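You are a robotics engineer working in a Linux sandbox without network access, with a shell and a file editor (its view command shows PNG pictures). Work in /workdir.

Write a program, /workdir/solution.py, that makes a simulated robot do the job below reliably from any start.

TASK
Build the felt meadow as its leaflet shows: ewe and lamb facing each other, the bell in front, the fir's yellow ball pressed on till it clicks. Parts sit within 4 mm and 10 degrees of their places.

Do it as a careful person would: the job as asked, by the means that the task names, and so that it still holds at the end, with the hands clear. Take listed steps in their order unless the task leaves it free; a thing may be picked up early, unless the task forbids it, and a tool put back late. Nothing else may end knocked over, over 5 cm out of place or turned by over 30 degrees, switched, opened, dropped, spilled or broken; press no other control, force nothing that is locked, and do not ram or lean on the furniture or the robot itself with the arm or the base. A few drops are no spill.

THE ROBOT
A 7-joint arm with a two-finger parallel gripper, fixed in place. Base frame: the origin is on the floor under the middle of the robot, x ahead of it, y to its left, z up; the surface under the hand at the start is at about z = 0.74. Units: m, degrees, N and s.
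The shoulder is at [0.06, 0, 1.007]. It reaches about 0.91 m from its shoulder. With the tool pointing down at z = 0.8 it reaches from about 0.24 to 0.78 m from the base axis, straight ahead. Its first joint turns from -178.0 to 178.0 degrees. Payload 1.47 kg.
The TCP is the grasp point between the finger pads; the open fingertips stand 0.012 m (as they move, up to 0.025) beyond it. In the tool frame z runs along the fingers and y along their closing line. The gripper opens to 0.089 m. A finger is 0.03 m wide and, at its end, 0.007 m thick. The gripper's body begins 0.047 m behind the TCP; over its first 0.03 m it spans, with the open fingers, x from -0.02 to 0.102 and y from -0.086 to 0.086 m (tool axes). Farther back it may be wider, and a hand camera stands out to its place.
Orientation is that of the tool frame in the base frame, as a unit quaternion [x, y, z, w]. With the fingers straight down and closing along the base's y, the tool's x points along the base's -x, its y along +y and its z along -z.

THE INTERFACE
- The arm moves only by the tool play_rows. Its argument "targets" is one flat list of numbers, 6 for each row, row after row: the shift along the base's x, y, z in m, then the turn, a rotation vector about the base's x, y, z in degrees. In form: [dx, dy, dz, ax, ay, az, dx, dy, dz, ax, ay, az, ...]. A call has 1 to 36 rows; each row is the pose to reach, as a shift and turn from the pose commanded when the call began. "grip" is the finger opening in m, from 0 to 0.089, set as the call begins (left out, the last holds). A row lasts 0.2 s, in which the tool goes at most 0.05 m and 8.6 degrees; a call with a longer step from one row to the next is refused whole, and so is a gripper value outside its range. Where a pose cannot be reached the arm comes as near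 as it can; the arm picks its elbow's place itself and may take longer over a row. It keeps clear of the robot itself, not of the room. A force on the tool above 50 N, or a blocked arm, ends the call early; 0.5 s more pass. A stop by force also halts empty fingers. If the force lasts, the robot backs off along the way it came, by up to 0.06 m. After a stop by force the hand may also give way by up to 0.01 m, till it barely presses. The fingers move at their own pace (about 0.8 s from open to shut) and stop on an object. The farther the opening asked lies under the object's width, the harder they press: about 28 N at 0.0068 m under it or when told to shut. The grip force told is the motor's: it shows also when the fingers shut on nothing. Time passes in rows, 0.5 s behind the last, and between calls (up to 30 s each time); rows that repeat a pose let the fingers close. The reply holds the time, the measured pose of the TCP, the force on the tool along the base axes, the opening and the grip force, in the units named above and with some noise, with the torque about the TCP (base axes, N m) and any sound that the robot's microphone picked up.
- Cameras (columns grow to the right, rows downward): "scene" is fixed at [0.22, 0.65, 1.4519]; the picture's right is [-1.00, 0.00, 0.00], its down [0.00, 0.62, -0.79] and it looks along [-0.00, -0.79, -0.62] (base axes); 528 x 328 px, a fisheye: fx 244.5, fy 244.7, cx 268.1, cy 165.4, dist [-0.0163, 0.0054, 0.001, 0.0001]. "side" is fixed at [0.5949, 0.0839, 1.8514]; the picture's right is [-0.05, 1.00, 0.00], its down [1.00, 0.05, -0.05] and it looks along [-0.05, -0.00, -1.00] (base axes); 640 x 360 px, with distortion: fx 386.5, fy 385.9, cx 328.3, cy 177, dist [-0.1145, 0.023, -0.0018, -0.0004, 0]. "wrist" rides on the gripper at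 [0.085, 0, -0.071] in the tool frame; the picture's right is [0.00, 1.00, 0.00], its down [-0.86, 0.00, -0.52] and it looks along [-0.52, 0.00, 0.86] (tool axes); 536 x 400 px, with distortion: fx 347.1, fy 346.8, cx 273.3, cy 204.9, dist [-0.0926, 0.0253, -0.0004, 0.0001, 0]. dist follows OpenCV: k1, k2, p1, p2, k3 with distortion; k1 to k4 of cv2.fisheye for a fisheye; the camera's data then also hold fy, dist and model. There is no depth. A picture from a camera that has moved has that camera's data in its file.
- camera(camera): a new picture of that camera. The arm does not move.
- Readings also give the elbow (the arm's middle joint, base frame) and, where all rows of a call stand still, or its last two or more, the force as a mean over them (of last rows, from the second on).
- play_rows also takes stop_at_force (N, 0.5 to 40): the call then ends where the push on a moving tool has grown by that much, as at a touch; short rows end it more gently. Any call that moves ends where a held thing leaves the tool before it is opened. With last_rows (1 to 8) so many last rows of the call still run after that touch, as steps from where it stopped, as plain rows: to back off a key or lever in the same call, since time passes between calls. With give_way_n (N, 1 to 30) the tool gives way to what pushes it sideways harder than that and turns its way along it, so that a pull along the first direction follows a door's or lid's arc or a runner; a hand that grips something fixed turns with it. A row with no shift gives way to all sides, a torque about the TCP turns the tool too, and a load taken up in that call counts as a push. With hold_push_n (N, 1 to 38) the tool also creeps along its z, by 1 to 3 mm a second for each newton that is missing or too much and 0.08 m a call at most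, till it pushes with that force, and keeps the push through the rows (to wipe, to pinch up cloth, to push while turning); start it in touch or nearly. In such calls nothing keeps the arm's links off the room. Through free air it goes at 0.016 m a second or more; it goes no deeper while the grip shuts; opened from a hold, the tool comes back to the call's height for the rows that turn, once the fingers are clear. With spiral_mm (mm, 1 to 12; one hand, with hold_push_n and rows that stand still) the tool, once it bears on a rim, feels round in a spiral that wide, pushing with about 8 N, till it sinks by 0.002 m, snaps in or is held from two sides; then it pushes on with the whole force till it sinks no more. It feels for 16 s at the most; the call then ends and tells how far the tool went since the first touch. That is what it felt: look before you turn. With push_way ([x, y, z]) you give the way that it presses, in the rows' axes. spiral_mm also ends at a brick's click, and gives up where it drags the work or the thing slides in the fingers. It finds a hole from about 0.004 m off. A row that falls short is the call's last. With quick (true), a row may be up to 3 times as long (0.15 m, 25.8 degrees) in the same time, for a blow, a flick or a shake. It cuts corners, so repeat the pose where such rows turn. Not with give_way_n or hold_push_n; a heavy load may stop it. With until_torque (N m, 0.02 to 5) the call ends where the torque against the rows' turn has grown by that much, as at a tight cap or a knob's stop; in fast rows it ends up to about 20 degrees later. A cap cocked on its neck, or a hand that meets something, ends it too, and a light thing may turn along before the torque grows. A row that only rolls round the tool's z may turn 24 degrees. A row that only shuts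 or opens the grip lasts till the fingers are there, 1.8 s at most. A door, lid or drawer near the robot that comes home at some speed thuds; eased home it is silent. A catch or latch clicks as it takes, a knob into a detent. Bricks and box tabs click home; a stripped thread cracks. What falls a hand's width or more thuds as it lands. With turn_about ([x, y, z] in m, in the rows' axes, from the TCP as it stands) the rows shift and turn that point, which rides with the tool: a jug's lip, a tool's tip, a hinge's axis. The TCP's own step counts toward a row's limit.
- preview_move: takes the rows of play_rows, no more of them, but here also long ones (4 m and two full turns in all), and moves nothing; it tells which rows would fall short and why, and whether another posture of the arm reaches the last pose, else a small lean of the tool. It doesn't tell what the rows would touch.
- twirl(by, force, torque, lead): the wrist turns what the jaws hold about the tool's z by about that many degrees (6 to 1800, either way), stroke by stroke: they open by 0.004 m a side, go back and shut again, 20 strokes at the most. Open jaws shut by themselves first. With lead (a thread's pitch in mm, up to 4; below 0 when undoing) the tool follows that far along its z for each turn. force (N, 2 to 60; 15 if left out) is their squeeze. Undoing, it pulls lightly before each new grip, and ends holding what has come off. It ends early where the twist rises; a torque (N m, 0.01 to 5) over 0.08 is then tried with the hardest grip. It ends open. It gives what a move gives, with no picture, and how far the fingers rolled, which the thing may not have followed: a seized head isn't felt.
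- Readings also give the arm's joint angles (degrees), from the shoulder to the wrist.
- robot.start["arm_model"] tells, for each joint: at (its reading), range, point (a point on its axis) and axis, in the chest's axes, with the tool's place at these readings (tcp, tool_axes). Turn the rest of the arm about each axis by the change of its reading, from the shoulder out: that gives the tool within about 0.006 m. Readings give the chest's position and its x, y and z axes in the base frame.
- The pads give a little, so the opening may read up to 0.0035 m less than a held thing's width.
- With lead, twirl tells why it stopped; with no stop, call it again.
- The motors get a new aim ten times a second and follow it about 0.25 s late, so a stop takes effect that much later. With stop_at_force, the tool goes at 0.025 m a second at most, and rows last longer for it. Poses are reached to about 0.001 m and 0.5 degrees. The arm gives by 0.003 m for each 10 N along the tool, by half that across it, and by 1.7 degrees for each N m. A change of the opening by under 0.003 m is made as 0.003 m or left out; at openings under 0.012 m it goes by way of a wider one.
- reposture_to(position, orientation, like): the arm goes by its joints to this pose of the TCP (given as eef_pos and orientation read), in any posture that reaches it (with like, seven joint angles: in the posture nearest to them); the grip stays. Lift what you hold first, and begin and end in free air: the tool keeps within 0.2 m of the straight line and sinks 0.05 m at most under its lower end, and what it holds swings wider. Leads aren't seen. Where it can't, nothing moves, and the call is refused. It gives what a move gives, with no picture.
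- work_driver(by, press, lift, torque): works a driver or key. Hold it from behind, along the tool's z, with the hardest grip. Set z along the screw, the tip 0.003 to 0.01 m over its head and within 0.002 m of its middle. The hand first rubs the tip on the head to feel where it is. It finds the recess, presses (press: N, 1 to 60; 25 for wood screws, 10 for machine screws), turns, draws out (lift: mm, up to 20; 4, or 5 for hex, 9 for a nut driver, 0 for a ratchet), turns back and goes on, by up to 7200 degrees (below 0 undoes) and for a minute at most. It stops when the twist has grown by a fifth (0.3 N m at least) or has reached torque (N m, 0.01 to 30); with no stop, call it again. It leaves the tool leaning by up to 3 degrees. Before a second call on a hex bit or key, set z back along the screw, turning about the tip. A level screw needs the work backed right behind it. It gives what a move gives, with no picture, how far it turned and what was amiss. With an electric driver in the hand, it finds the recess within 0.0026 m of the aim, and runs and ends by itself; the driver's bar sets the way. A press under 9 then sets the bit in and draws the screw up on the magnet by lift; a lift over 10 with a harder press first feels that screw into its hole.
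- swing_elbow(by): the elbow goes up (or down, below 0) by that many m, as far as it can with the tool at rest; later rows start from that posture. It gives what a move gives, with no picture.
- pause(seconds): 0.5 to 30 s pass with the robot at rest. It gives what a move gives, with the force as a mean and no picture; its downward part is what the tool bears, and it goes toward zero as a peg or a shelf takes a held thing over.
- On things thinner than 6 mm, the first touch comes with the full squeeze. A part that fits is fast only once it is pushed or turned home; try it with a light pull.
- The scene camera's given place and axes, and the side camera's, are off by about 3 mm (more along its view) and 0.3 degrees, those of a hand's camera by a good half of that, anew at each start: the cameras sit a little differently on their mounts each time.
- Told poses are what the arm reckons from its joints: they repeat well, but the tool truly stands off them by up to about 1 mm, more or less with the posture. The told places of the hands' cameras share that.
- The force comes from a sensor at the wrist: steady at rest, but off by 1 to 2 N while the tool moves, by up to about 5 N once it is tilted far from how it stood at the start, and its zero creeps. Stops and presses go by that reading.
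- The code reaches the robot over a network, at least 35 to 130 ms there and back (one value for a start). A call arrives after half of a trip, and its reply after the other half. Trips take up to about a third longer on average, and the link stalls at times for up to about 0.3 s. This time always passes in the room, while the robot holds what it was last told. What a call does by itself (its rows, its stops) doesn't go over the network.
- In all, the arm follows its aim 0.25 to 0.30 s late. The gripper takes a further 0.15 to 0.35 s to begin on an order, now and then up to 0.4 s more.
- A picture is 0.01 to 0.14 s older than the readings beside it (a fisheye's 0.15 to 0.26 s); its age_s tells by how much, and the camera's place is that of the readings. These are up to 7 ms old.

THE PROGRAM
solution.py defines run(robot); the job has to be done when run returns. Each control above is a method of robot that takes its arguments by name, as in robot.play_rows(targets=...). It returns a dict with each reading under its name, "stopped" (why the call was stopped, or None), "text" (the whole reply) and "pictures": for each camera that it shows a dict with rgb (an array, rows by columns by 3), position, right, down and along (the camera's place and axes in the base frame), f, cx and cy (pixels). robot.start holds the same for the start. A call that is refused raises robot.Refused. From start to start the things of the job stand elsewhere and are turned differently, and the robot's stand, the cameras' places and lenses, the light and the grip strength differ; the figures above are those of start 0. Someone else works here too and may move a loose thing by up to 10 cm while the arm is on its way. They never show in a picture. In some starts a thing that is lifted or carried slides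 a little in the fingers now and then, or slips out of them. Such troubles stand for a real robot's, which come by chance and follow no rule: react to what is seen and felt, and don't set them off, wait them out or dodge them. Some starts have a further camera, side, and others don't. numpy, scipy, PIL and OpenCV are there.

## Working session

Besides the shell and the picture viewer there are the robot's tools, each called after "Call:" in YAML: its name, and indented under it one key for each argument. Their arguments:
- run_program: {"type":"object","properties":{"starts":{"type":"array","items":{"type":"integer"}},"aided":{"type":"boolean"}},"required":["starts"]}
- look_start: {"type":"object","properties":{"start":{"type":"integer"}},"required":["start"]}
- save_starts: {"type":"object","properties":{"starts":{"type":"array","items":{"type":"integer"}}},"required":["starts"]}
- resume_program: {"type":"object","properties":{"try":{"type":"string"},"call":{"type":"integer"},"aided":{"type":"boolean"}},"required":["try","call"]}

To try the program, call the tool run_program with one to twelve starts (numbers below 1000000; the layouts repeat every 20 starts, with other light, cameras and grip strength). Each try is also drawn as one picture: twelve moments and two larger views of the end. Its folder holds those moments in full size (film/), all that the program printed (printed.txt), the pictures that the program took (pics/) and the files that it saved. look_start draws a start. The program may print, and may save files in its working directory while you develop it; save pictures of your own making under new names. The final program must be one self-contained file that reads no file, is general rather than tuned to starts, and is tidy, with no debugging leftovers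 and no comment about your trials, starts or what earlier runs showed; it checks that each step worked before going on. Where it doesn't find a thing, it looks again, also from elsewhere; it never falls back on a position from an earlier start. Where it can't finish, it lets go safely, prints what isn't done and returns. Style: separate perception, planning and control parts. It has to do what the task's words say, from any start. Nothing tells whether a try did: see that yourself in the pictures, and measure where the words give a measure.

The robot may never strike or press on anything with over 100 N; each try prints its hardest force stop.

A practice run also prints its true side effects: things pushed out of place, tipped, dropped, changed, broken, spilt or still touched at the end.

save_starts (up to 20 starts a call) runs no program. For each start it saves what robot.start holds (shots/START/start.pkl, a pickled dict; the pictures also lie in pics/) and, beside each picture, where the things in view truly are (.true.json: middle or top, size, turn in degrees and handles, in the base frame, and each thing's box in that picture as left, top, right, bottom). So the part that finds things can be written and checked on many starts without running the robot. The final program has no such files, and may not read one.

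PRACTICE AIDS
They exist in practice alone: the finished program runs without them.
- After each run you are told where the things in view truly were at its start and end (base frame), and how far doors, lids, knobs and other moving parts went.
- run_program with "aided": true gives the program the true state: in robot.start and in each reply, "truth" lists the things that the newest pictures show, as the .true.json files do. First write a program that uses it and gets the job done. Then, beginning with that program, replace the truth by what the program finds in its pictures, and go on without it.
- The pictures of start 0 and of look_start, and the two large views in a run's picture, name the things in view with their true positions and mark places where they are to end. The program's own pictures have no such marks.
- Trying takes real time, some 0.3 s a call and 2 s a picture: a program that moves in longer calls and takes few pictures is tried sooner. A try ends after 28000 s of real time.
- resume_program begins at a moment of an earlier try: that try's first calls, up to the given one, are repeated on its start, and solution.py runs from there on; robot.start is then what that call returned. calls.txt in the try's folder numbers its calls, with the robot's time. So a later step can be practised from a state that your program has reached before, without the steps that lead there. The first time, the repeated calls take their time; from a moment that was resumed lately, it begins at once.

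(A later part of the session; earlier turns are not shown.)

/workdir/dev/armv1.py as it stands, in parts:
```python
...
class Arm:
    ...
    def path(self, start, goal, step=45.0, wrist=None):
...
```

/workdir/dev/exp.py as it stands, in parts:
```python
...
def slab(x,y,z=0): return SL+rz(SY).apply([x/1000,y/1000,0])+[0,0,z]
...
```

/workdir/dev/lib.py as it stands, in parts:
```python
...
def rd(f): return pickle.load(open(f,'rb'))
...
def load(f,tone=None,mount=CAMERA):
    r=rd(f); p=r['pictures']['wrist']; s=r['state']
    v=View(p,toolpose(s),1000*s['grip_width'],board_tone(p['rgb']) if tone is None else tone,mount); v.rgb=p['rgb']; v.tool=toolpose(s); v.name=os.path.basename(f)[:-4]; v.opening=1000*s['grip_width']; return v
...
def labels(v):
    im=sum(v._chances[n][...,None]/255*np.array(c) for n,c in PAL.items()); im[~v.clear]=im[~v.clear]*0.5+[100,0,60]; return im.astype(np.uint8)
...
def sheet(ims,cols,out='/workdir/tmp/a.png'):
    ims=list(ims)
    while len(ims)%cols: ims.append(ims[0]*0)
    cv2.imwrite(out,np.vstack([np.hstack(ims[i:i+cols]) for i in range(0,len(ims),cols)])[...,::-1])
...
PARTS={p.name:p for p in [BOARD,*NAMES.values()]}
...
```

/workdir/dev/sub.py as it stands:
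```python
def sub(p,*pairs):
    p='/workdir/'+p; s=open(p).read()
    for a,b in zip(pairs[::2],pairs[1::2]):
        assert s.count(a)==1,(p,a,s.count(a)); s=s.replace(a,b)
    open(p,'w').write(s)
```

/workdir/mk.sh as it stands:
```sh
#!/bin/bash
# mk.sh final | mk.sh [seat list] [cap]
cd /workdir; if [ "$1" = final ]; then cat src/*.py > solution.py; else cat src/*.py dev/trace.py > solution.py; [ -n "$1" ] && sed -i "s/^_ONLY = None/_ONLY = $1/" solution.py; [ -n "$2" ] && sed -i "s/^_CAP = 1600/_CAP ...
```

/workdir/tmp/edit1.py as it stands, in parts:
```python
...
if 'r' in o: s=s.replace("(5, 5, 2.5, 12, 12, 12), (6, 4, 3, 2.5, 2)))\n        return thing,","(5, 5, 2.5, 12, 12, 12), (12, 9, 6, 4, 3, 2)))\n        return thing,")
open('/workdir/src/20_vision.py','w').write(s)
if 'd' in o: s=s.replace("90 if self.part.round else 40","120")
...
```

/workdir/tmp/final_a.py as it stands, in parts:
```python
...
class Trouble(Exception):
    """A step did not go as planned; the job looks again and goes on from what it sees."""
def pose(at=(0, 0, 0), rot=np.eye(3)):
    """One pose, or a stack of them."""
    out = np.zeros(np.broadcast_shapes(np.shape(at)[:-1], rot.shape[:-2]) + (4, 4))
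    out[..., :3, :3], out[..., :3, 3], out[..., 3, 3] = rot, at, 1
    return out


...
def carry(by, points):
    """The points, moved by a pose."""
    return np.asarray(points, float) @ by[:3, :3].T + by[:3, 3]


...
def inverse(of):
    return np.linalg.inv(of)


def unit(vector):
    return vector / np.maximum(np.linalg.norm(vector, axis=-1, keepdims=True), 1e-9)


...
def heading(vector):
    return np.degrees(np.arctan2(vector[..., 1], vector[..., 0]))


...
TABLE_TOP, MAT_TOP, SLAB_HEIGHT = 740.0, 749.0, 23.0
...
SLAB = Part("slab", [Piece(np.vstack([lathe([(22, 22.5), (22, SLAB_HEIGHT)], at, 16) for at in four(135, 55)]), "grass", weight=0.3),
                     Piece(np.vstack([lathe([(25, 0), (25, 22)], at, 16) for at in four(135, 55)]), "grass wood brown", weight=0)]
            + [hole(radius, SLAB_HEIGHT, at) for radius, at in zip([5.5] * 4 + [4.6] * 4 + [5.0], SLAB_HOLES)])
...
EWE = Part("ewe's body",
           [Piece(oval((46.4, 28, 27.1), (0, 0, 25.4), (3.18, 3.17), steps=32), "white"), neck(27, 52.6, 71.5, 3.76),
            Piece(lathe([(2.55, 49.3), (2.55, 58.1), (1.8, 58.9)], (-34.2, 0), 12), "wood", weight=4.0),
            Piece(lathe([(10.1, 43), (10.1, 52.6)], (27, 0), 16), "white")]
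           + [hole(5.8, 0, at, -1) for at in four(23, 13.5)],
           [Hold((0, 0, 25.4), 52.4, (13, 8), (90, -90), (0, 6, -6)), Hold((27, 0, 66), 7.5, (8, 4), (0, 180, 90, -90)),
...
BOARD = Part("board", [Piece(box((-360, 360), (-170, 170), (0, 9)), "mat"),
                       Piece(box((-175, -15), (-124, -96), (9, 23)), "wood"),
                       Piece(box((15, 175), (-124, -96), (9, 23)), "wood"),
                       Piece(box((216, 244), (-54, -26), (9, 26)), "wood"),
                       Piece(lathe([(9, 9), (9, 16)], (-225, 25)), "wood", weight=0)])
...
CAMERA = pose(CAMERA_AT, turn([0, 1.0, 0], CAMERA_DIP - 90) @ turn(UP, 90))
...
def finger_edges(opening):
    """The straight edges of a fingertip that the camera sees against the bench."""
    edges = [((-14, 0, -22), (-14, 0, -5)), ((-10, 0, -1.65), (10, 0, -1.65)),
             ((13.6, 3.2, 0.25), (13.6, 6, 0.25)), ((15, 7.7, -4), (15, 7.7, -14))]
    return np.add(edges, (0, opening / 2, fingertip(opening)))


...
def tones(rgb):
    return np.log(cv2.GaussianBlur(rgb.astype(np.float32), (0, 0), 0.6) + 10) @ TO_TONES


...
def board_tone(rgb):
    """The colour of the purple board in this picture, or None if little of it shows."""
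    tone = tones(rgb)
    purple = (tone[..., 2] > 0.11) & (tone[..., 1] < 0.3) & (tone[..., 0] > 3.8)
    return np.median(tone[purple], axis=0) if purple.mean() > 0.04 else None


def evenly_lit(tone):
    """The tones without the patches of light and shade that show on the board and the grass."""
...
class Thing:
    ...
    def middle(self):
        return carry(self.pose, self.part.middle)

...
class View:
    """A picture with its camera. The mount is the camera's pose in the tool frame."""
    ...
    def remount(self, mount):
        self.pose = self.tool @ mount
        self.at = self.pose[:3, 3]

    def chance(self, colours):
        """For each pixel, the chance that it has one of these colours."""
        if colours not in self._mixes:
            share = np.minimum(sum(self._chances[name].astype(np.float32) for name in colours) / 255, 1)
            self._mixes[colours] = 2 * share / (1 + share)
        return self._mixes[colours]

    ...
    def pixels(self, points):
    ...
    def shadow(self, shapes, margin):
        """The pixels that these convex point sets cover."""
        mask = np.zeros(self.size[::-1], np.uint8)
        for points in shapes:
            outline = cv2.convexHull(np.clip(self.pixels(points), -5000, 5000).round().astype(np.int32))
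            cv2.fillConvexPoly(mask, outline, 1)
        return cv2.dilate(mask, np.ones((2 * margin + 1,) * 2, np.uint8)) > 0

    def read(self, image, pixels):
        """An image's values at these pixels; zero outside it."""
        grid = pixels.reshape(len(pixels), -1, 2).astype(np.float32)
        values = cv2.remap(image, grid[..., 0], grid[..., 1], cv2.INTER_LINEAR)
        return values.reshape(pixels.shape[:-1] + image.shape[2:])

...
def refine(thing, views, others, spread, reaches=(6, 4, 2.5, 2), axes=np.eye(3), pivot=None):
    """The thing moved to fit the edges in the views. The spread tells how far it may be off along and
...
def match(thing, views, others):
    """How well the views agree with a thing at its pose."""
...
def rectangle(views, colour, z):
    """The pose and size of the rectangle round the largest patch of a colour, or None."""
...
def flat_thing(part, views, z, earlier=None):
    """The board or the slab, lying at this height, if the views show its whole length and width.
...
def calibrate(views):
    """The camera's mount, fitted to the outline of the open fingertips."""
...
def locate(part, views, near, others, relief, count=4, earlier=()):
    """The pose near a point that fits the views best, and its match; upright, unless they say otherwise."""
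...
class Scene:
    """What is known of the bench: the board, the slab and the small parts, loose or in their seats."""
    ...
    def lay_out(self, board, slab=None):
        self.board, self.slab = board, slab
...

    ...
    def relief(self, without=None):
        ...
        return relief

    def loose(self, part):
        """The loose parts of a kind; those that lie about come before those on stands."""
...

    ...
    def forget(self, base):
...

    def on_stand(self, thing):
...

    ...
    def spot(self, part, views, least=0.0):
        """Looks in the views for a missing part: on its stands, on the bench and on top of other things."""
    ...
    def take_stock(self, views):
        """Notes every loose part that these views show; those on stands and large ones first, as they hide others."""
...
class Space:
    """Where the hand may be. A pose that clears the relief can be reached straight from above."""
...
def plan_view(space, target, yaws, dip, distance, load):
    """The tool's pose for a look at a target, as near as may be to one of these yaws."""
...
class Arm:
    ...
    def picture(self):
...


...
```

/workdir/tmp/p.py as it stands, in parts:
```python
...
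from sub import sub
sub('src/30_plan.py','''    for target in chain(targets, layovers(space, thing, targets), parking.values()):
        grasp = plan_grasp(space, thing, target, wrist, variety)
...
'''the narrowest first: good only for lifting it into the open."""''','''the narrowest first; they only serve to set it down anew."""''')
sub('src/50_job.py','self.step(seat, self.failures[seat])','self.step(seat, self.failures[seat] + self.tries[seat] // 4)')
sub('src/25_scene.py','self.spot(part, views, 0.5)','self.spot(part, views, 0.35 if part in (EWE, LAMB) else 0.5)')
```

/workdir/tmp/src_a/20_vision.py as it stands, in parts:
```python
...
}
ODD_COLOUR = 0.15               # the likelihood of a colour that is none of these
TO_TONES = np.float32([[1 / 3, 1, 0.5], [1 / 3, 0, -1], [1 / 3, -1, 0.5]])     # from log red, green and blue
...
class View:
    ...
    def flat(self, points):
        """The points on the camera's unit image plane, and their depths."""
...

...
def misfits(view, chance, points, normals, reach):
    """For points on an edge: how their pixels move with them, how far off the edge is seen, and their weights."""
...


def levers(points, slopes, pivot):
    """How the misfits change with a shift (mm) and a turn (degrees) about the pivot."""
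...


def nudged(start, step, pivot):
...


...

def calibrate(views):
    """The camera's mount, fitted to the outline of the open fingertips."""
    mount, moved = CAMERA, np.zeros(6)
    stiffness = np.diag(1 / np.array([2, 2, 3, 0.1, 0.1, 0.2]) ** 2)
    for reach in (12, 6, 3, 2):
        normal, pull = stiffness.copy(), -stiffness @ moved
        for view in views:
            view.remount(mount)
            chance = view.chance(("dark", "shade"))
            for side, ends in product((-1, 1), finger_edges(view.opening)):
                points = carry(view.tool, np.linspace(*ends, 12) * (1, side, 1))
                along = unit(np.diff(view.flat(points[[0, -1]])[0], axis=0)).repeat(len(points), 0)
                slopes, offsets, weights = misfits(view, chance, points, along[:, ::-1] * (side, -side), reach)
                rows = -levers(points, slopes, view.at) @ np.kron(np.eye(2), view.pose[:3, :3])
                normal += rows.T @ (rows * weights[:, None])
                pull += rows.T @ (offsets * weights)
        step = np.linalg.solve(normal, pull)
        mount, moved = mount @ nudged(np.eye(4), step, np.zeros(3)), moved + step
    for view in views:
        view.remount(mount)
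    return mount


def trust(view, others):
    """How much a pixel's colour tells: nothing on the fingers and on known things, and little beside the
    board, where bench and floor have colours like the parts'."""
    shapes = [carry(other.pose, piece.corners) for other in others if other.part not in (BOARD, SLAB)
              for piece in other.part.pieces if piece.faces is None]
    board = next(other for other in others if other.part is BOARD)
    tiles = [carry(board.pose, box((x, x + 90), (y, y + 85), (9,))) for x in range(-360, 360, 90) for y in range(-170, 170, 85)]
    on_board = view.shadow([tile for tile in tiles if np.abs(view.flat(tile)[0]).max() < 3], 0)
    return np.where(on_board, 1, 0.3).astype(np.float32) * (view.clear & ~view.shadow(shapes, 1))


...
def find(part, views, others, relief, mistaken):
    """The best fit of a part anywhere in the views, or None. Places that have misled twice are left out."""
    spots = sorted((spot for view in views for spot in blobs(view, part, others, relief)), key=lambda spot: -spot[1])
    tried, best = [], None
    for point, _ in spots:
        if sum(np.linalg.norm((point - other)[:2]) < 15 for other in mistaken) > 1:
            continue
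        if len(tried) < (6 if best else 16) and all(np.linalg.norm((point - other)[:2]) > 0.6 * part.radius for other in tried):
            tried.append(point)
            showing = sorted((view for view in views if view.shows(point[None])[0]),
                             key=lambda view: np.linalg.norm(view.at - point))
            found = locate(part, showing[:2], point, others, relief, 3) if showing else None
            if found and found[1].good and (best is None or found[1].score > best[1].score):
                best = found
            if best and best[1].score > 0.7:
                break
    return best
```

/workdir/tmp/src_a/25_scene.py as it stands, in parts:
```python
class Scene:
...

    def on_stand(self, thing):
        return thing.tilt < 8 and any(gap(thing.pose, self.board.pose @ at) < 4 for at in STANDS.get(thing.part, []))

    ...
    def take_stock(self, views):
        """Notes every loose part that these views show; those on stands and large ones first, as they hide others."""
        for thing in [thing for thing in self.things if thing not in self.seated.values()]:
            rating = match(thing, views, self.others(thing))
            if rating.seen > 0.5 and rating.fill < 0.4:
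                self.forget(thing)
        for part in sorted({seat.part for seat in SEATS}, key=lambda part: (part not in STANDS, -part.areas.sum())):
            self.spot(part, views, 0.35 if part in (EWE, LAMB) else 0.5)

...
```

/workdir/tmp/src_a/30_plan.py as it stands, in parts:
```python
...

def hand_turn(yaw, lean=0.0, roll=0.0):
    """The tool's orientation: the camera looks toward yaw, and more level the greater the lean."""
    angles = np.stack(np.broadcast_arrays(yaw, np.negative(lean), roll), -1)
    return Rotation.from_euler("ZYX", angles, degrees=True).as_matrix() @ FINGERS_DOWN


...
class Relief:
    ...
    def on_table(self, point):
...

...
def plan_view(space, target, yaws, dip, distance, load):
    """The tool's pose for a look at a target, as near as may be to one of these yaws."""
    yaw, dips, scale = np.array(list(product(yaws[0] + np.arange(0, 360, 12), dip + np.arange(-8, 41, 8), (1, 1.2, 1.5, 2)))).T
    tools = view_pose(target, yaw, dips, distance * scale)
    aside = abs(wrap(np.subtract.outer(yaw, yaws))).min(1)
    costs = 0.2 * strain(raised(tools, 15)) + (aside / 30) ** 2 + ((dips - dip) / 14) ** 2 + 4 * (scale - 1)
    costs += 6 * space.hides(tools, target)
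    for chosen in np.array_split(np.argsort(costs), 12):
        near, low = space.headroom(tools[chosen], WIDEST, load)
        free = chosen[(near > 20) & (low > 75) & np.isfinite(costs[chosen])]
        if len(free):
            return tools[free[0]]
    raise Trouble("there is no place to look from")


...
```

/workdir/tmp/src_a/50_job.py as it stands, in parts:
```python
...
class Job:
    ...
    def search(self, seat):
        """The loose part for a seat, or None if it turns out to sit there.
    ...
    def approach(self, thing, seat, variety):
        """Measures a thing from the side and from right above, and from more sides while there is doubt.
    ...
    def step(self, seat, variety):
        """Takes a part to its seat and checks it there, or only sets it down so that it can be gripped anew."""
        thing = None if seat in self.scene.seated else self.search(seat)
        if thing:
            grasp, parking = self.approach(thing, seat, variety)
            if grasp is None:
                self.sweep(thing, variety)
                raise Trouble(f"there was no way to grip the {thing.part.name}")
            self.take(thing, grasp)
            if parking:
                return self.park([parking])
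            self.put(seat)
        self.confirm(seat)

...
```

View /workdir/tmp/a.png

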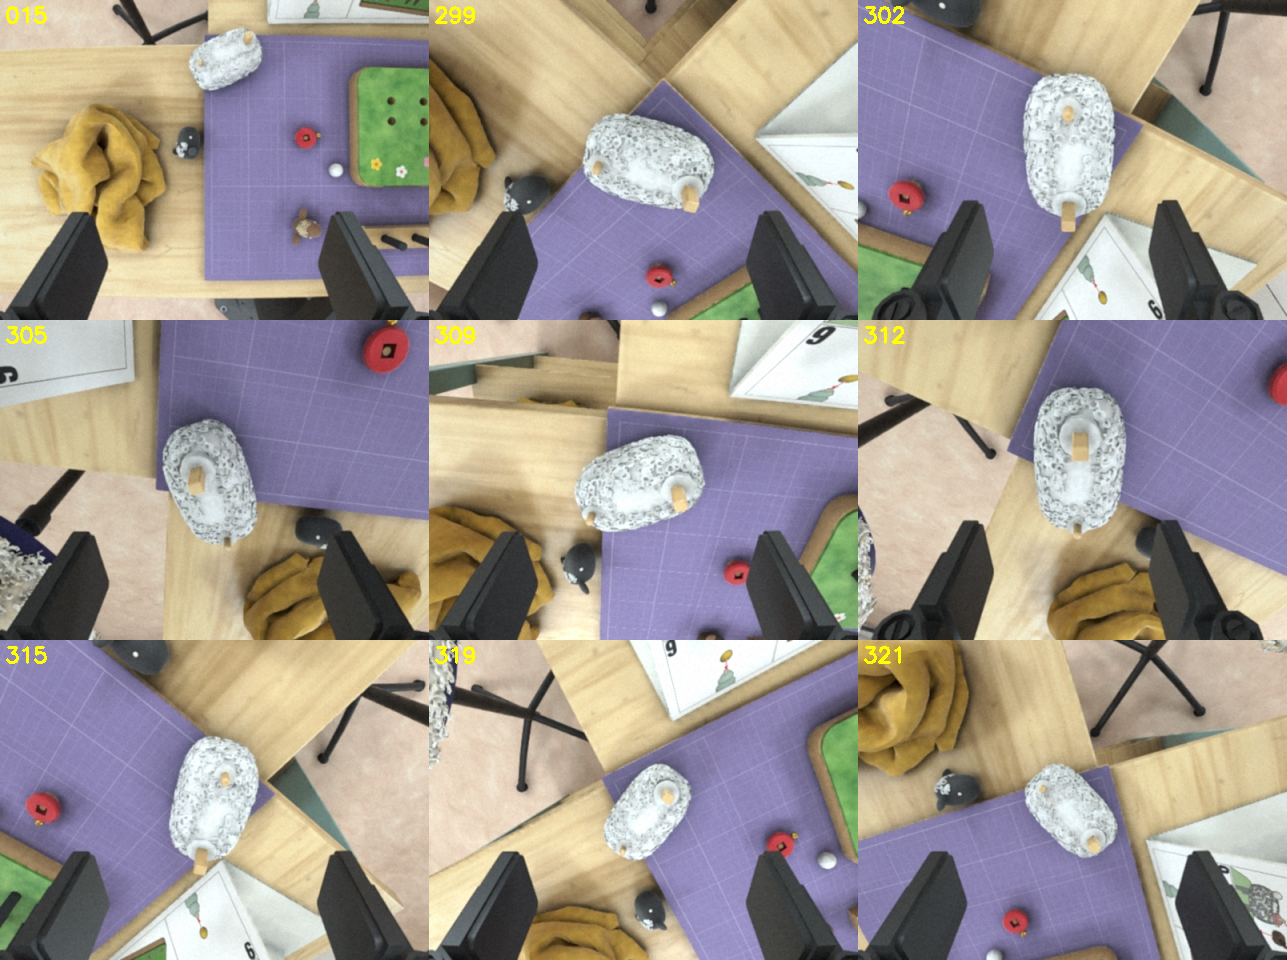

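```bash
cd /workdir && cat >> dev/lib.py <<'E'
import json
def plain(run,n,tone=None,opening=88,mount=CAMERA):
    """a picture of a run without trace"""
    f=f'/workdir/runs/{run}/pics/{n:03d}_wrist'; p=json.load(open(f+'.json')); p['rgb']=np.ascontiguousarray(cv2.imread(f+'.png')[...,::-1])
    R=Rotation.from_matrix(np.array([p['right'],p['down'],p['along']]).T).as_matrix(); tool=pose(1000*np.array(p['position']),R)@inverse(CAMERA)
    v=View(p,tool,opening,board_tone(p['rgb']) if tone is None else tone,mount); v.rgb=p['rgb']; v.n=n; return v
def plain_scene(run):
    ns=sorted(int(os.path.basename(f).split('_')[0]) for f in glob.glob(f'/workdir/runs/{run}/pics/*_wrist.png'))[1:]
    sc=Scene(); v=plain(run,ns[0]); sc.tone=board_tone(v.rgb); found=rectangle([v],'mat',MAT_TOP)
    views=[plain(run,n,sc.tone) for n in ns[1:9]]; sc.mount=calibrate(views[:5])
    for v in views: v.remount(sc.mount)
    sc.lay_out(flat_thing(BOARD,views[:5],TABLE_TOP),flat_thing(SLAB,views[:5],MAT_TOP)); return sc,views,ns
E
cat > tmp/e1.py <<'E'
exec(open('/workdir/dev/lib.py').read())
run='069_start644'
sc,views,ns=plain_scene(run); print(sc.tone, sc.board.pose[:3,3], heading(sc.board.pose[:3,0]))
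sc.take_stock(views); print([(t.part.name,t.middle.round()) for t in sc.things if not sc.on_stand(t)])
ims=[]
for n,op in ((299,88),(302,68),(305,88),(309,88),(312,68),(315,88)):
    v=plain(run,n,sc.tone,op,sc.mount)
    others=[t for t in sc.others() if t.part is not EWE]
    t,m=locate(EWE,[v],np.array([284,569,775.]),others,sc.ground)
    mask=v.shadow([carry(t.pose,t.part.pieces[0].corners*0.8+t.part.middle*0.2)],0)
    e=evenly_lit(v.tones)
    print(n,t.middle,round(t.tilt),m,'tone',np.median(v.tones[mask],0),'even',np.median(e[mask],0),'rgb',np.median(v.rgb[mask],0),'cut',(v.rgb[mask]>246).any(1).mean().round(2))
    ims+= [cv2.resize(v.rgb,None,fx=.6,fy=.6),cv2.resize(labels(v),None,fx=.6,fy=.6)]
sheet(ims,4)
E
python tmp/e1.py
```

```text
[ 4.99 -0.22  0.17] [428.79 247.75 740.  ] -44.68014988802733
[("ewe's body", array([278., 570., 781.])), ("lamb's body", array([ 571., -115.,  769.])), ('largest tier', array([675.,  55., 759.])), ('large tier', array([675., 178., 762.])), ("ewe's head", array([170., 530., 759.])), ('small tier', array([769.,  64., 756.])), ("lamb's head", array([206., 339., 767.])), ('smallest tier', array([674., 165., 760.])), ('yellow ball', array([634.,   5., 758.])), ('tail pompom', array([287., 364., 761.]))]
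299 [280.82 570.04 780.13] 1 Match(seen=np.float64(0.9728960615937118), fill=np.float64(0.9495265773548438), edge=np.float64(0.9117431341188788)) tone [ 0.42  0.18 -0.19] even [ 0.42  0.18 -0.19] rgb [207. 217. 217.] cut 0.11
302 [280.02 565.12 779.83] 0 Match(seen=np.float64(0.9621842345010988), fill=np.float64(0.9487949354598602), edge=np.float64(0.9221077264376846)) tone [ 0.47  0.17 -0.19] even [ 0.48  0.18 -0.19] rgb [219. 229. 230.] cut 0.22
305 [288.6  567.37 780.86] 1 Match(seen=np.float64(0.9334886881462983), fill=np.float64(0.9403346542496529), edge=np.float64(0.793361577264232)) tone [ 0.3   0.18 -0.19] even [ 0.42  0.18 -0.19] rgb [186. 193. 192.] cut 0.0
309 [283.24 571.44 780.25] 1 Match(seen=np.float64(0.9628408862785688), fill=np.float64(0.9526400147313406), edge=np.float64(0.8888113927465185)) tone [ 0.46  0.18 -0.19] even [ 0.41  0.19 -0.19] rgb [218. 227. 227.] cut 0.24
312 [287.58 569.34 779.69] 1 Match(seen=np.float64(0.9529740586663576), fill=np.float64(0.9421082226616574), edge=np.float64(0.8601274636794991)) tone [ 0.37  0.18 -0.19] even [ 0.43  0.18 -0.19] rgb [200. 206. 206.] cut 0.04
315 [280.16 564.34 780.47] 1 Match(seen=np.float64(0.9603374683764644), fill=np.float64(0.9569376977398758), edge=np.float64(0.8807724715629419)) tone [ 0.49  0.17 -0.19] even [ 0.47  0.18 -0.19] rgb [223. 233. 235.] cut 0.3
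```

View /workdir/tmp/a.png

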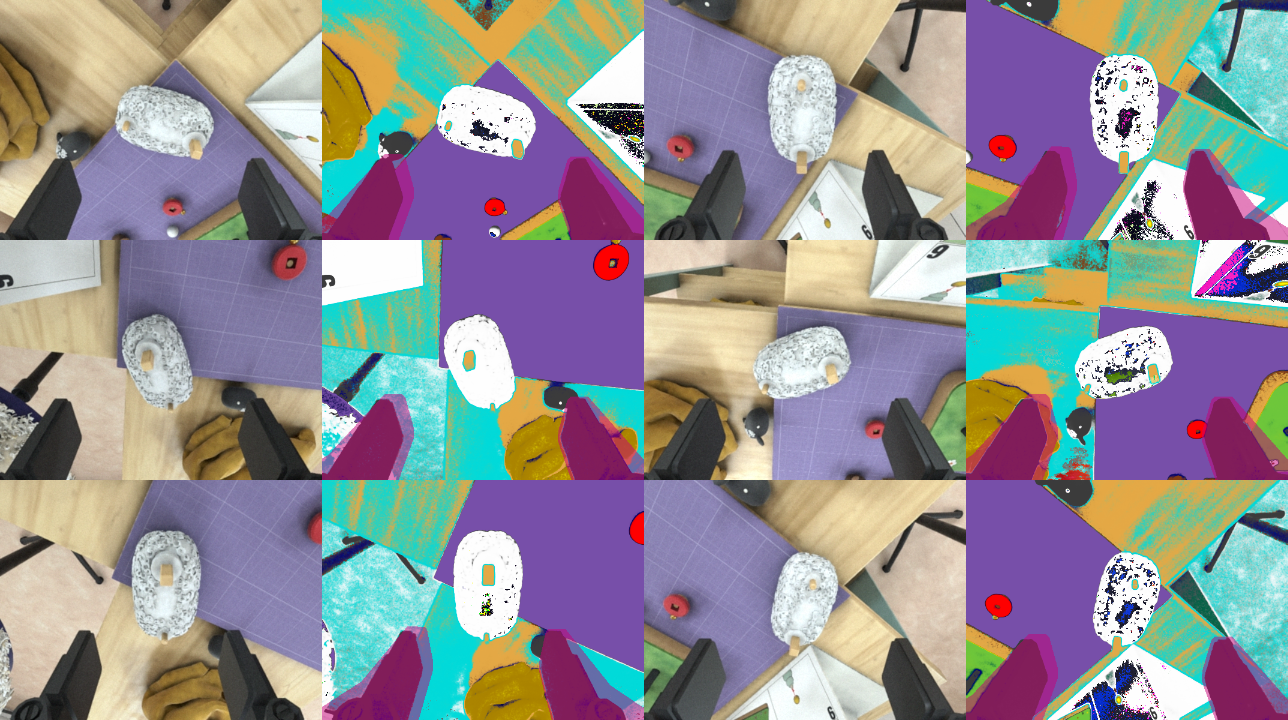

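```bash
cd /workdir && cat > tmp/e2.py <<'E'
exec(open('/workdir/dev/lib.py').read())
def mdiff(m): d=inverse(CAMERA)@m; return np.r_[d[:3,3], Rotation.from_matrix(d[:3,:3]).as_rotvec(degrees=True)]
for run in ['069_start644','067_start624','069_start643','069_start637','067_start626']:
    sc,views,ns=plain_scene(run); print(run, mdiff(sc.mount), sc.tone)
    for v in views:
        s=refine(sc.slab,[v],[],(8,8,.01,.01,.01,.01),(8,5,3,2)); m=match(s,[v],[])
        print('   ',v.n,(s.pose-sc.slab.pose)[:3,3]@v.pose[:3,:2], round(m.seen,2), round(m.edge,2))
    if run=='069_start644':
        ims=[]
        for v in views[:5:2]:
            for img in (v.rgb,np.uint8(255*v.chance(('dark','shade')))[...,None].repeat(3,2)):
                big=cv2.resize(img[250:400,30:520],None,fx=2.6,fy=2.6,interpolation=cv2.INTER_CUBIC)
                for side,ends in product((-1,1),finger_edges(88)):
                    for q in v.pixels(carry(v.tool,np.linspace(*ends,6)*(1,side,1))):
                        cv2.circle(big,tuple(((q-(30,250)+.5)*2.6-.5).round().astype(int).tolist()),1,(255,0,0),-1)
                ims.append(big[:200])
        sheet(ims,1)
E
python tmp/e2.py
```

```text
069_start644 [-0.26 -0.1   0.57  0.   -0.03 -0.77] [ 4.99 -0.22  0.17]
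    6 [-2.11  4.02] 0.41 0.53
    8 [-1.99  3.17] 0.9 0.54
    11 [-0.51  0.64] 1.0 0.49
    13 [ 1.55 -2.28] 0.89 0.55
    15 [ 2.36 -4.57] 0.41 0.6
    18 [-0.54 -2.67] 1.0 0.45
    20 [0.28 1.53] 0.94 0.44
    23 [-3.57  2.94] 0.99 0.49
067_start624 [-0.47  2.23  0.82 -0.01 -0.01  0.06] [ 4.78 -0.15  0.2 ]
    6 [ 0.67 -0.04] 0.41 0.84
    8 [0.58 0.27] 0.91 0.87
    11 [-0.08  0.14] 1.0 0.83
    13 [-0.65 -0.06] 0.9 0.88
    15 [-0.41 -0.52] 0.41 0.82
    18 [ 0.22 -0.79] 0.99 0.86
    20 [ 0.28 -0.12] 0.95 0.88
    23 [-0.53  0.14] 0.98 0.84
069_start643 [-2.18 -1.57 -0.82  0.01 -0.02 -0.14] [ 4.73 -0.14  0.19]
    6 [ 0.16 -0.04] 1.0 0.78
    9 [-0.99 -0.45] 0.27 0.65
    11 [ 0.   -0.29] 0.8 0.82
    13 [-0.25 -0.08] 1.0 0.85
    16 [0.24 0.34] 0.98 0.86
    18 [0.11 0.51] 0.56 0.88
    21 [0.62 0.06] 0.99 0.85
    23 [0.25 0.18] 0.96 0.85
069_start637 [-2.11  0.21 -0.83  0.02  0.    0.  ] [ 4.62 -0.14  0.2 ]
    6 [ 0.46 -0.39] 0.42 0.81
    8 [ 0.52 -0.23] 0.93 0.84
    11 [-0.09  0.12] 1.0 0.78
    13 [-0.44  0.03] 0.91 0.81
    15 [-0.75  0.63] 0.41 0.76
    18 [-0.27  0.01] 1.0 0.82
    20 [0.11 0.31] 0.95 0.85
    23 [-0.42  0.77] 0.99 0.77
067_start626 [-1.1  -0.49  1.19  0.03 -0.01 -0.13] [ 4.54 -0.1   0.17]
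    6 [ 1.33 -0.11] 0.42 0.67
    8 [0.65 0.11] 0.93 0.68
    11 [-0.29  0.12] 1.0 0.63
    13 [-0.61  0.11] 0.9 0.64
    15 [-0.95 -0.47] 0.41 0.67
    18 [ 0.01 -0.23] 1.0 0.68
    20 [0.02 0.32] 0.94 0.69
    23 [-0.48  0.15] 0.99 0.64
```

View /workdir/tmp/a.png

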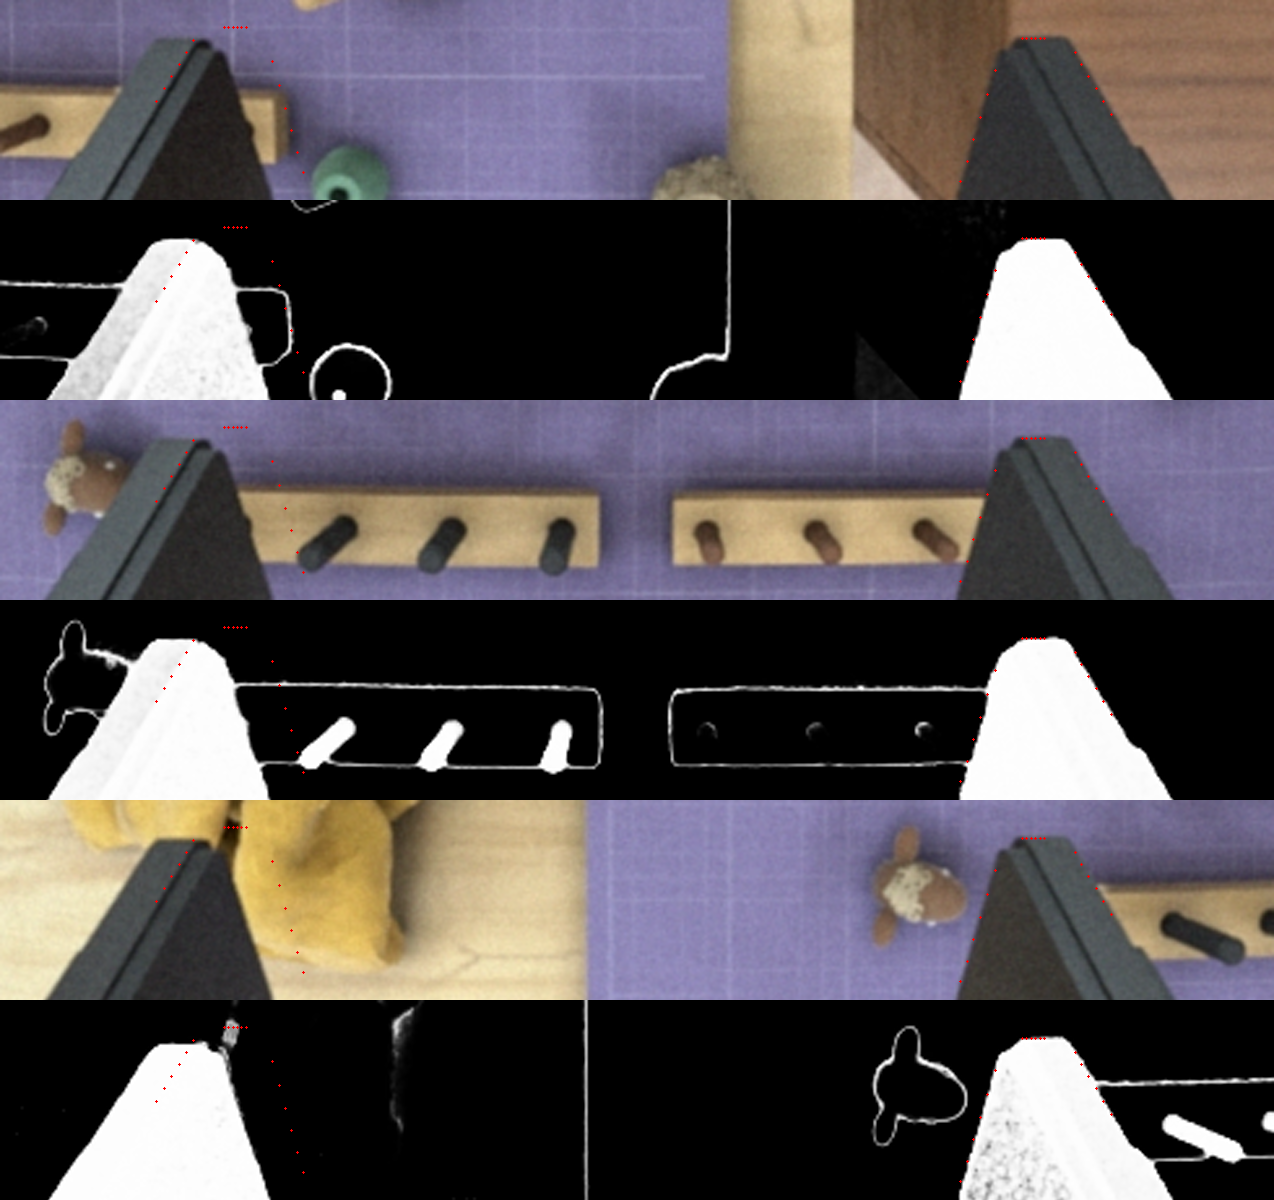

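```bash
cd /workdir && python - <<'E'
exec(open('dev/sub.py').read())
s=open('src/20_vision.py').read()
a=s.index('def calibrate(views):'); b=s.index('def trust(view')
old=s[a:b]
open('tmp/old_calib.py','w').write(old.replace('def calibrate','def calibrate_old'))
new='''def finger_outline(view):
    """Points on the edges of the fingertips, and their outward normals in the picture."""
    for side, ends in product((-1, 1), finger_edges(view.opening)):
        points = carry(view.tool, np.linspace(*ends, 12) * (1, side, 1))
        along = unit(np.diff(view.flat(points[[0, -1]])[0], axis=0)).repeat(len(points), 0)
        yield points, along[:, ::-1] * (side, -side)


def finger_contrast(view, shifts):
    """For each shift of the camera along its axes, how well the fingertips' outline would lie on a dark edge."""
    points, normals = map(np.vstack, zip(*finger_outline(view)))
    pixels = view.pixels(points - (shifts @ view.pose[:3, :3].T)[:, None])
    inside, outside = (view.read(view.chance(FINGER_COLOURS), pixels + off * normals) for off in (-3, 3))
    return (inside - outside).mean(1)


def calibrate(views):
    """The camera's mount, fitted to the outline of the open fingertips: first on a grid of shifts, then finely."""
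    for view in views:
        view.remount(CAMERA)
    shifts = np.mgrid[-9:10, -9:10, -15:16:1.5].reshape(3, -1).T
    shift = shifts[sum(finger_contrast(view, shifts) for view in views).argmax()]
    mount, moved = CAMERA @ pose(shift), np.r_[shift, 0, 0, 0]
    stiffness = np.diag(1 / np.array([2, 2, 3, 0.1, 0.1, 0.2]) ** 2)
    for reach in (6, 4, 3, 2):
        normal, pull = stiffness.copy(), -stiffness @ moved
        for view in views:
            view.remount(mount)
            for points, normals in finger_outline(view):
                slopes, offsets, weights = misfits(view, view.chance(FINGER_COLOURS), points, normals, reach)
                rows = -levers(points, slopes, view.at) @ np.kron(np.eye(2), view.pose[:3, :3])
                normal += rows.T @ (rows * weights[:, None])
                pull += rows.T @ (offsets * weights)
        step = np.linalg.solve(normal, pull)
        mount, moved = mount @ nudged(np.eye(4), step, np.zeros(3)), moved + step
    for view in views:
        view.remount(mount)
    return mount


'''
s=s[:a]+new+s[b:]
s=s.replace('''ODD_COLOUR = 0.15 ''','''FINGER_COLOURS = ("dark", "shade")
ODD_COLOUR = 0.15 ''',1)
open('src/20_vision.py','w').write(s)
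E
cat > tmp/e3.py <<'E'
exec(open('/workdir/dev/lib.py').read()); exec(open('/workdir/tmp/old_calib.py').read())
from multiprocessing import Pool
cv2.setNumThreads(1)
def mdiff(m): d=inverse(CAMERA)@m; return np.r_[d[:3,3], Rotation.from_matrix(d[:3,:3]).as_rotvec(degrees=True)]
def one(run):
    try:
        ns=sorted(int(os.path.basename(f).split('_')[0]) for f in glob.glob(f'/workdir/runs/{run}/pics/*_wrist.png'))[1:]
        js=[json.load(open(f'/workdir/runs/{run}/pics/{n:03d}_wrist.json')) for n in ns[:14]]
        tone=next(t for t in (board_tone(plain(run,n,np.zeros(3)).rgb) for n in ns) if t is not None)
        scan=[n for n,j in zip(ns,js) if abs(j['position'][2]-1.129)<0.004 and j['along'][2]<-0.99][:5]
        if len(scan)<3: return None
        views=[plain(run,n,tone) for n in scan]
        a=calibrate_old(views); t=time.process_time(); b=calibrate(views); t=time.process_time()-t
        c=np.mean([finger_contrast(v,np.zeros((1,3)))[0] for v in views])
        return run,mdiff(a),mdiff(b),c,t
    except Exception as e: return run,repr(e)
runs={}
for d in sorted(glob.glob('/workdir/runs/0[3-6]*_start*')):
    r=os.path.basename(d)
    if os.path.exists(d+'/pics/000_wrist.png') and len(glob.glob(d+'/pics/*_wrist.png'))>20: runs[r.split('start')[1]]=r
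with Pool(4) as p: out=[o for o in p.map(one,list(runs.values())) if o]
good=[o for o in out if len(o)>2]; print(len(good),[o for o in out if len(o)==2])
for r,a,b,c,t in good:
    if abs(a-b)[:3].max()>0.1 or c<0.88: print(r,a,b,round(c,2),round(t,2))
B=np.array([o[2] for o in good]); print('mean',B.mean(0),'sd',B.std(0),'max',abs(B).max(0),'contrast',np.percentile([o[3] for o in good],[0,5,50,100]))
E
nproc; python tmp/e3.py; python tmp/e2.py | head -9
```

```text
2
72 []
069_start644 [-0.26 -0.1   0.57  0.   -0.03 -0.77] [ 2.73  0.19  6.57  0.02 -0.01  0.14] 0.93 0.33
mean [ 0.1   0.08  0.91  0.02 -0.    0.02] sd [1.2  1.   2.08 0.01 0.01 0.09] max [2.9  2.3  6.57 0.04 0.03 0.27] contrast [0.88 0.89 0.93 0.96]
069_start644 [ 2.73  0.19  6.57  0.02 -0.01  0.14] [ 4.99 -0.22  0.17]
    6 [1.66 0.38] 0.4 0.68
    8 [0.63 0.42] 0.9 0.72
    11 [-0.09  0.1 ] 1.0 0.65
    13 [-0.83 -0.43] 0.89 0.7
    15 [-1.01 -0.54] 0.41 0.7
    18 [0.29 0.18] 0.99 0.7
    20 [-0.    0.27] 0.93 0.71
    23 [0.07 0.37] 0.99 0.68
```

```bash
cd /workdir && cat > tmp/e4.py <<'E'
exec(open('/workdir/dev/lib.py').read()); exec(open('/workdir/tmp/old_calib.py').read())
new=calibrate; calibrate=calibrate_old
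run='069_start644'
sc,views,ns=plain_scene(run); sc.take_stock(views)
ewe=sc.loose(EWE)[0]; sc.forget(ewe); sc.mistaken=[ewe.middle]*2
for group in ((315,),(319,321),(323,325,327,329,331)):
    vs=[plain(run,n,sc.tone,88,sc.mount) for n in group]; sc.spot(EWE,vs)
    for t in sc.loose(EWE):
        print(group,t.middle,carry(inverse(sc.board.pose),t.middle),t.tilt,match(t,vs,sc.others(t)))
        try: print(plan_view(Space(sc.relief()),t.middle,np.array([0.,90]),62,170,np.zeros((0,3)))[:3,3])
        except Trouble as e: print(e)
        sc.forget(t)
E
python tmp/e4.py
```

```text
(323, 325, 327, 329, 331) [864.66  50.69 774.32] [448.49 166.36  34.3 ] 47.32948219506436 Match(seen=np.float64(0.5746464116347254), fill=np.float64(0.9279233023032025), edge=np.float64(0.37531366477731715))
there is no place to look from
```

```bash
cd /workdir && python - <<'E'
exec(open('dev/sub.py').read())
sub('src/20_vision.py',
"""            if found and found[1].good and (best is None or found[1].score > best[1].score):
""",
"""            likely = found and found[1].good and relief.on_table(found[0].middle)
            if likely and (best is None or found[1].score > best[1].score):
""")
sub('src/25_scene.py',
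"""            self.forget(thing)
            self.mistaken.append(thing.middle)
""",
"""            self.dismiss(thing)
""",
"""    def on_stand(self, thing):
""",
"""    def dismiss(self, thing):
        \"\"\"Forgets a thing that a closer look has not borne out.\"\"\"
        self.forget(thing)
        self.mistaken.append(thing.middle)

    def on_stand(self, thing):
""")
sub('src/30_plan.py',
"""def hand_turn(yaw, lean=0.0, roll=0.0):
""",
"""class OutOfSight(Trouble):
    \"\"\"The camera cannot be brought to see a place.\"\"\"


def hand_turn(yaw, lean=0.0, roll=0.0):
""",
"""raise Trouble("there is no place to look from")""",
"""raise OutOfSight("there is no place to look from")""")
sub('src/50_job.py',
"""            grasp, parking = self.approach(thing, seat, variety)
            if grasp is None:
""",
"""            try:
                grasp, parking = self.approach(thing, seat, variety)
            except OutOfSight:
                self.scene.dismiss(thing)
                raise
            if grasp is None:
""")
E
diff -r tmp/src_a src | grep -c '^[<>]'; python tmp/e4.py; python - <<'E'
import glob,re,numpy as np
exec(open('/workdir/dev/lib.py').read())
# where loose things have lain in the board's frame, in all traced tries (to check the on_table limits)
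P=[]
for f in glob.glob('/workdir/runs/0[4-6]*_start*/log.txt'):
    d=os.path.dirname(f); L=open(f).read().split('\n')
    for i,l in enumerate(L):
        if ' TAKE ' in l:
            u=[x for x in L[max(0,i-6):i] if ' update ' in x]
            if not u: continue
            n=int(re.search(r'v(\d+) update',u[-1])[1]); name=re.search(r'update (.*?) (True|False)',u[-1])[1]
            if 'leg' in name or not os.path.exists(f'{d}/v{n:03d}.pkl'): continue
            r=rd(f'{d}/v{n:03d}.pkl'); B=dict(r['things'])['board']
            for k,(nm,q) in enumerate(r['things']):
                if nm==name: P.append((*carry(inverse(B)@q,PARTS[nm].middle)[:2],nm,os.path.basename(d)))
X=np.array([p[:2] for p in P]); print(len(P))
for k in (0,1):
    for i in list(np.argsort(X[:,k])[:3])+list(np.argsort(X[:,k])[-3:]): print(k,X[i].round(),P[i][2:])
E
```

```text
57
778
0 [-415.  -78.] ("ewe's head", '042_start211')
0 [-398.  -80.] ('tail pompom', '045_start208')
0 [-398.  -77.] ('tail pompom', '059_start608')
0 [389. -76.] ("lamb's body", '058_start432')
0 [390. -74.] ("lamb's body", '045_start212')
0 [390. -75.] ("lamb's body", '066_start612')
1 [ 189. -176.] ('large tier', '058_start436')
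1 [ 189. -175.] ('large tier', '058_start476')
1 [ 189. -175.] ('large tier', '066_start616')
1 [271. 165.] ('large tier', '058_start467')
1 [271. 165.] ('large tier', '059_start607')
1 [292. 166.] ('large tier', '066_start618')
```

```bash
cd /workdir && ./mk.sh final && cp solution.py tmp/final_b.py && md5sum solution.py && python dev/lint.py solution.py | grep -v -E "unused local|attr\?"
```

```text
2236 solution.py
2f52bd16c08c6c0ee861081b914bf6e5  solution.py
longest line 135
```

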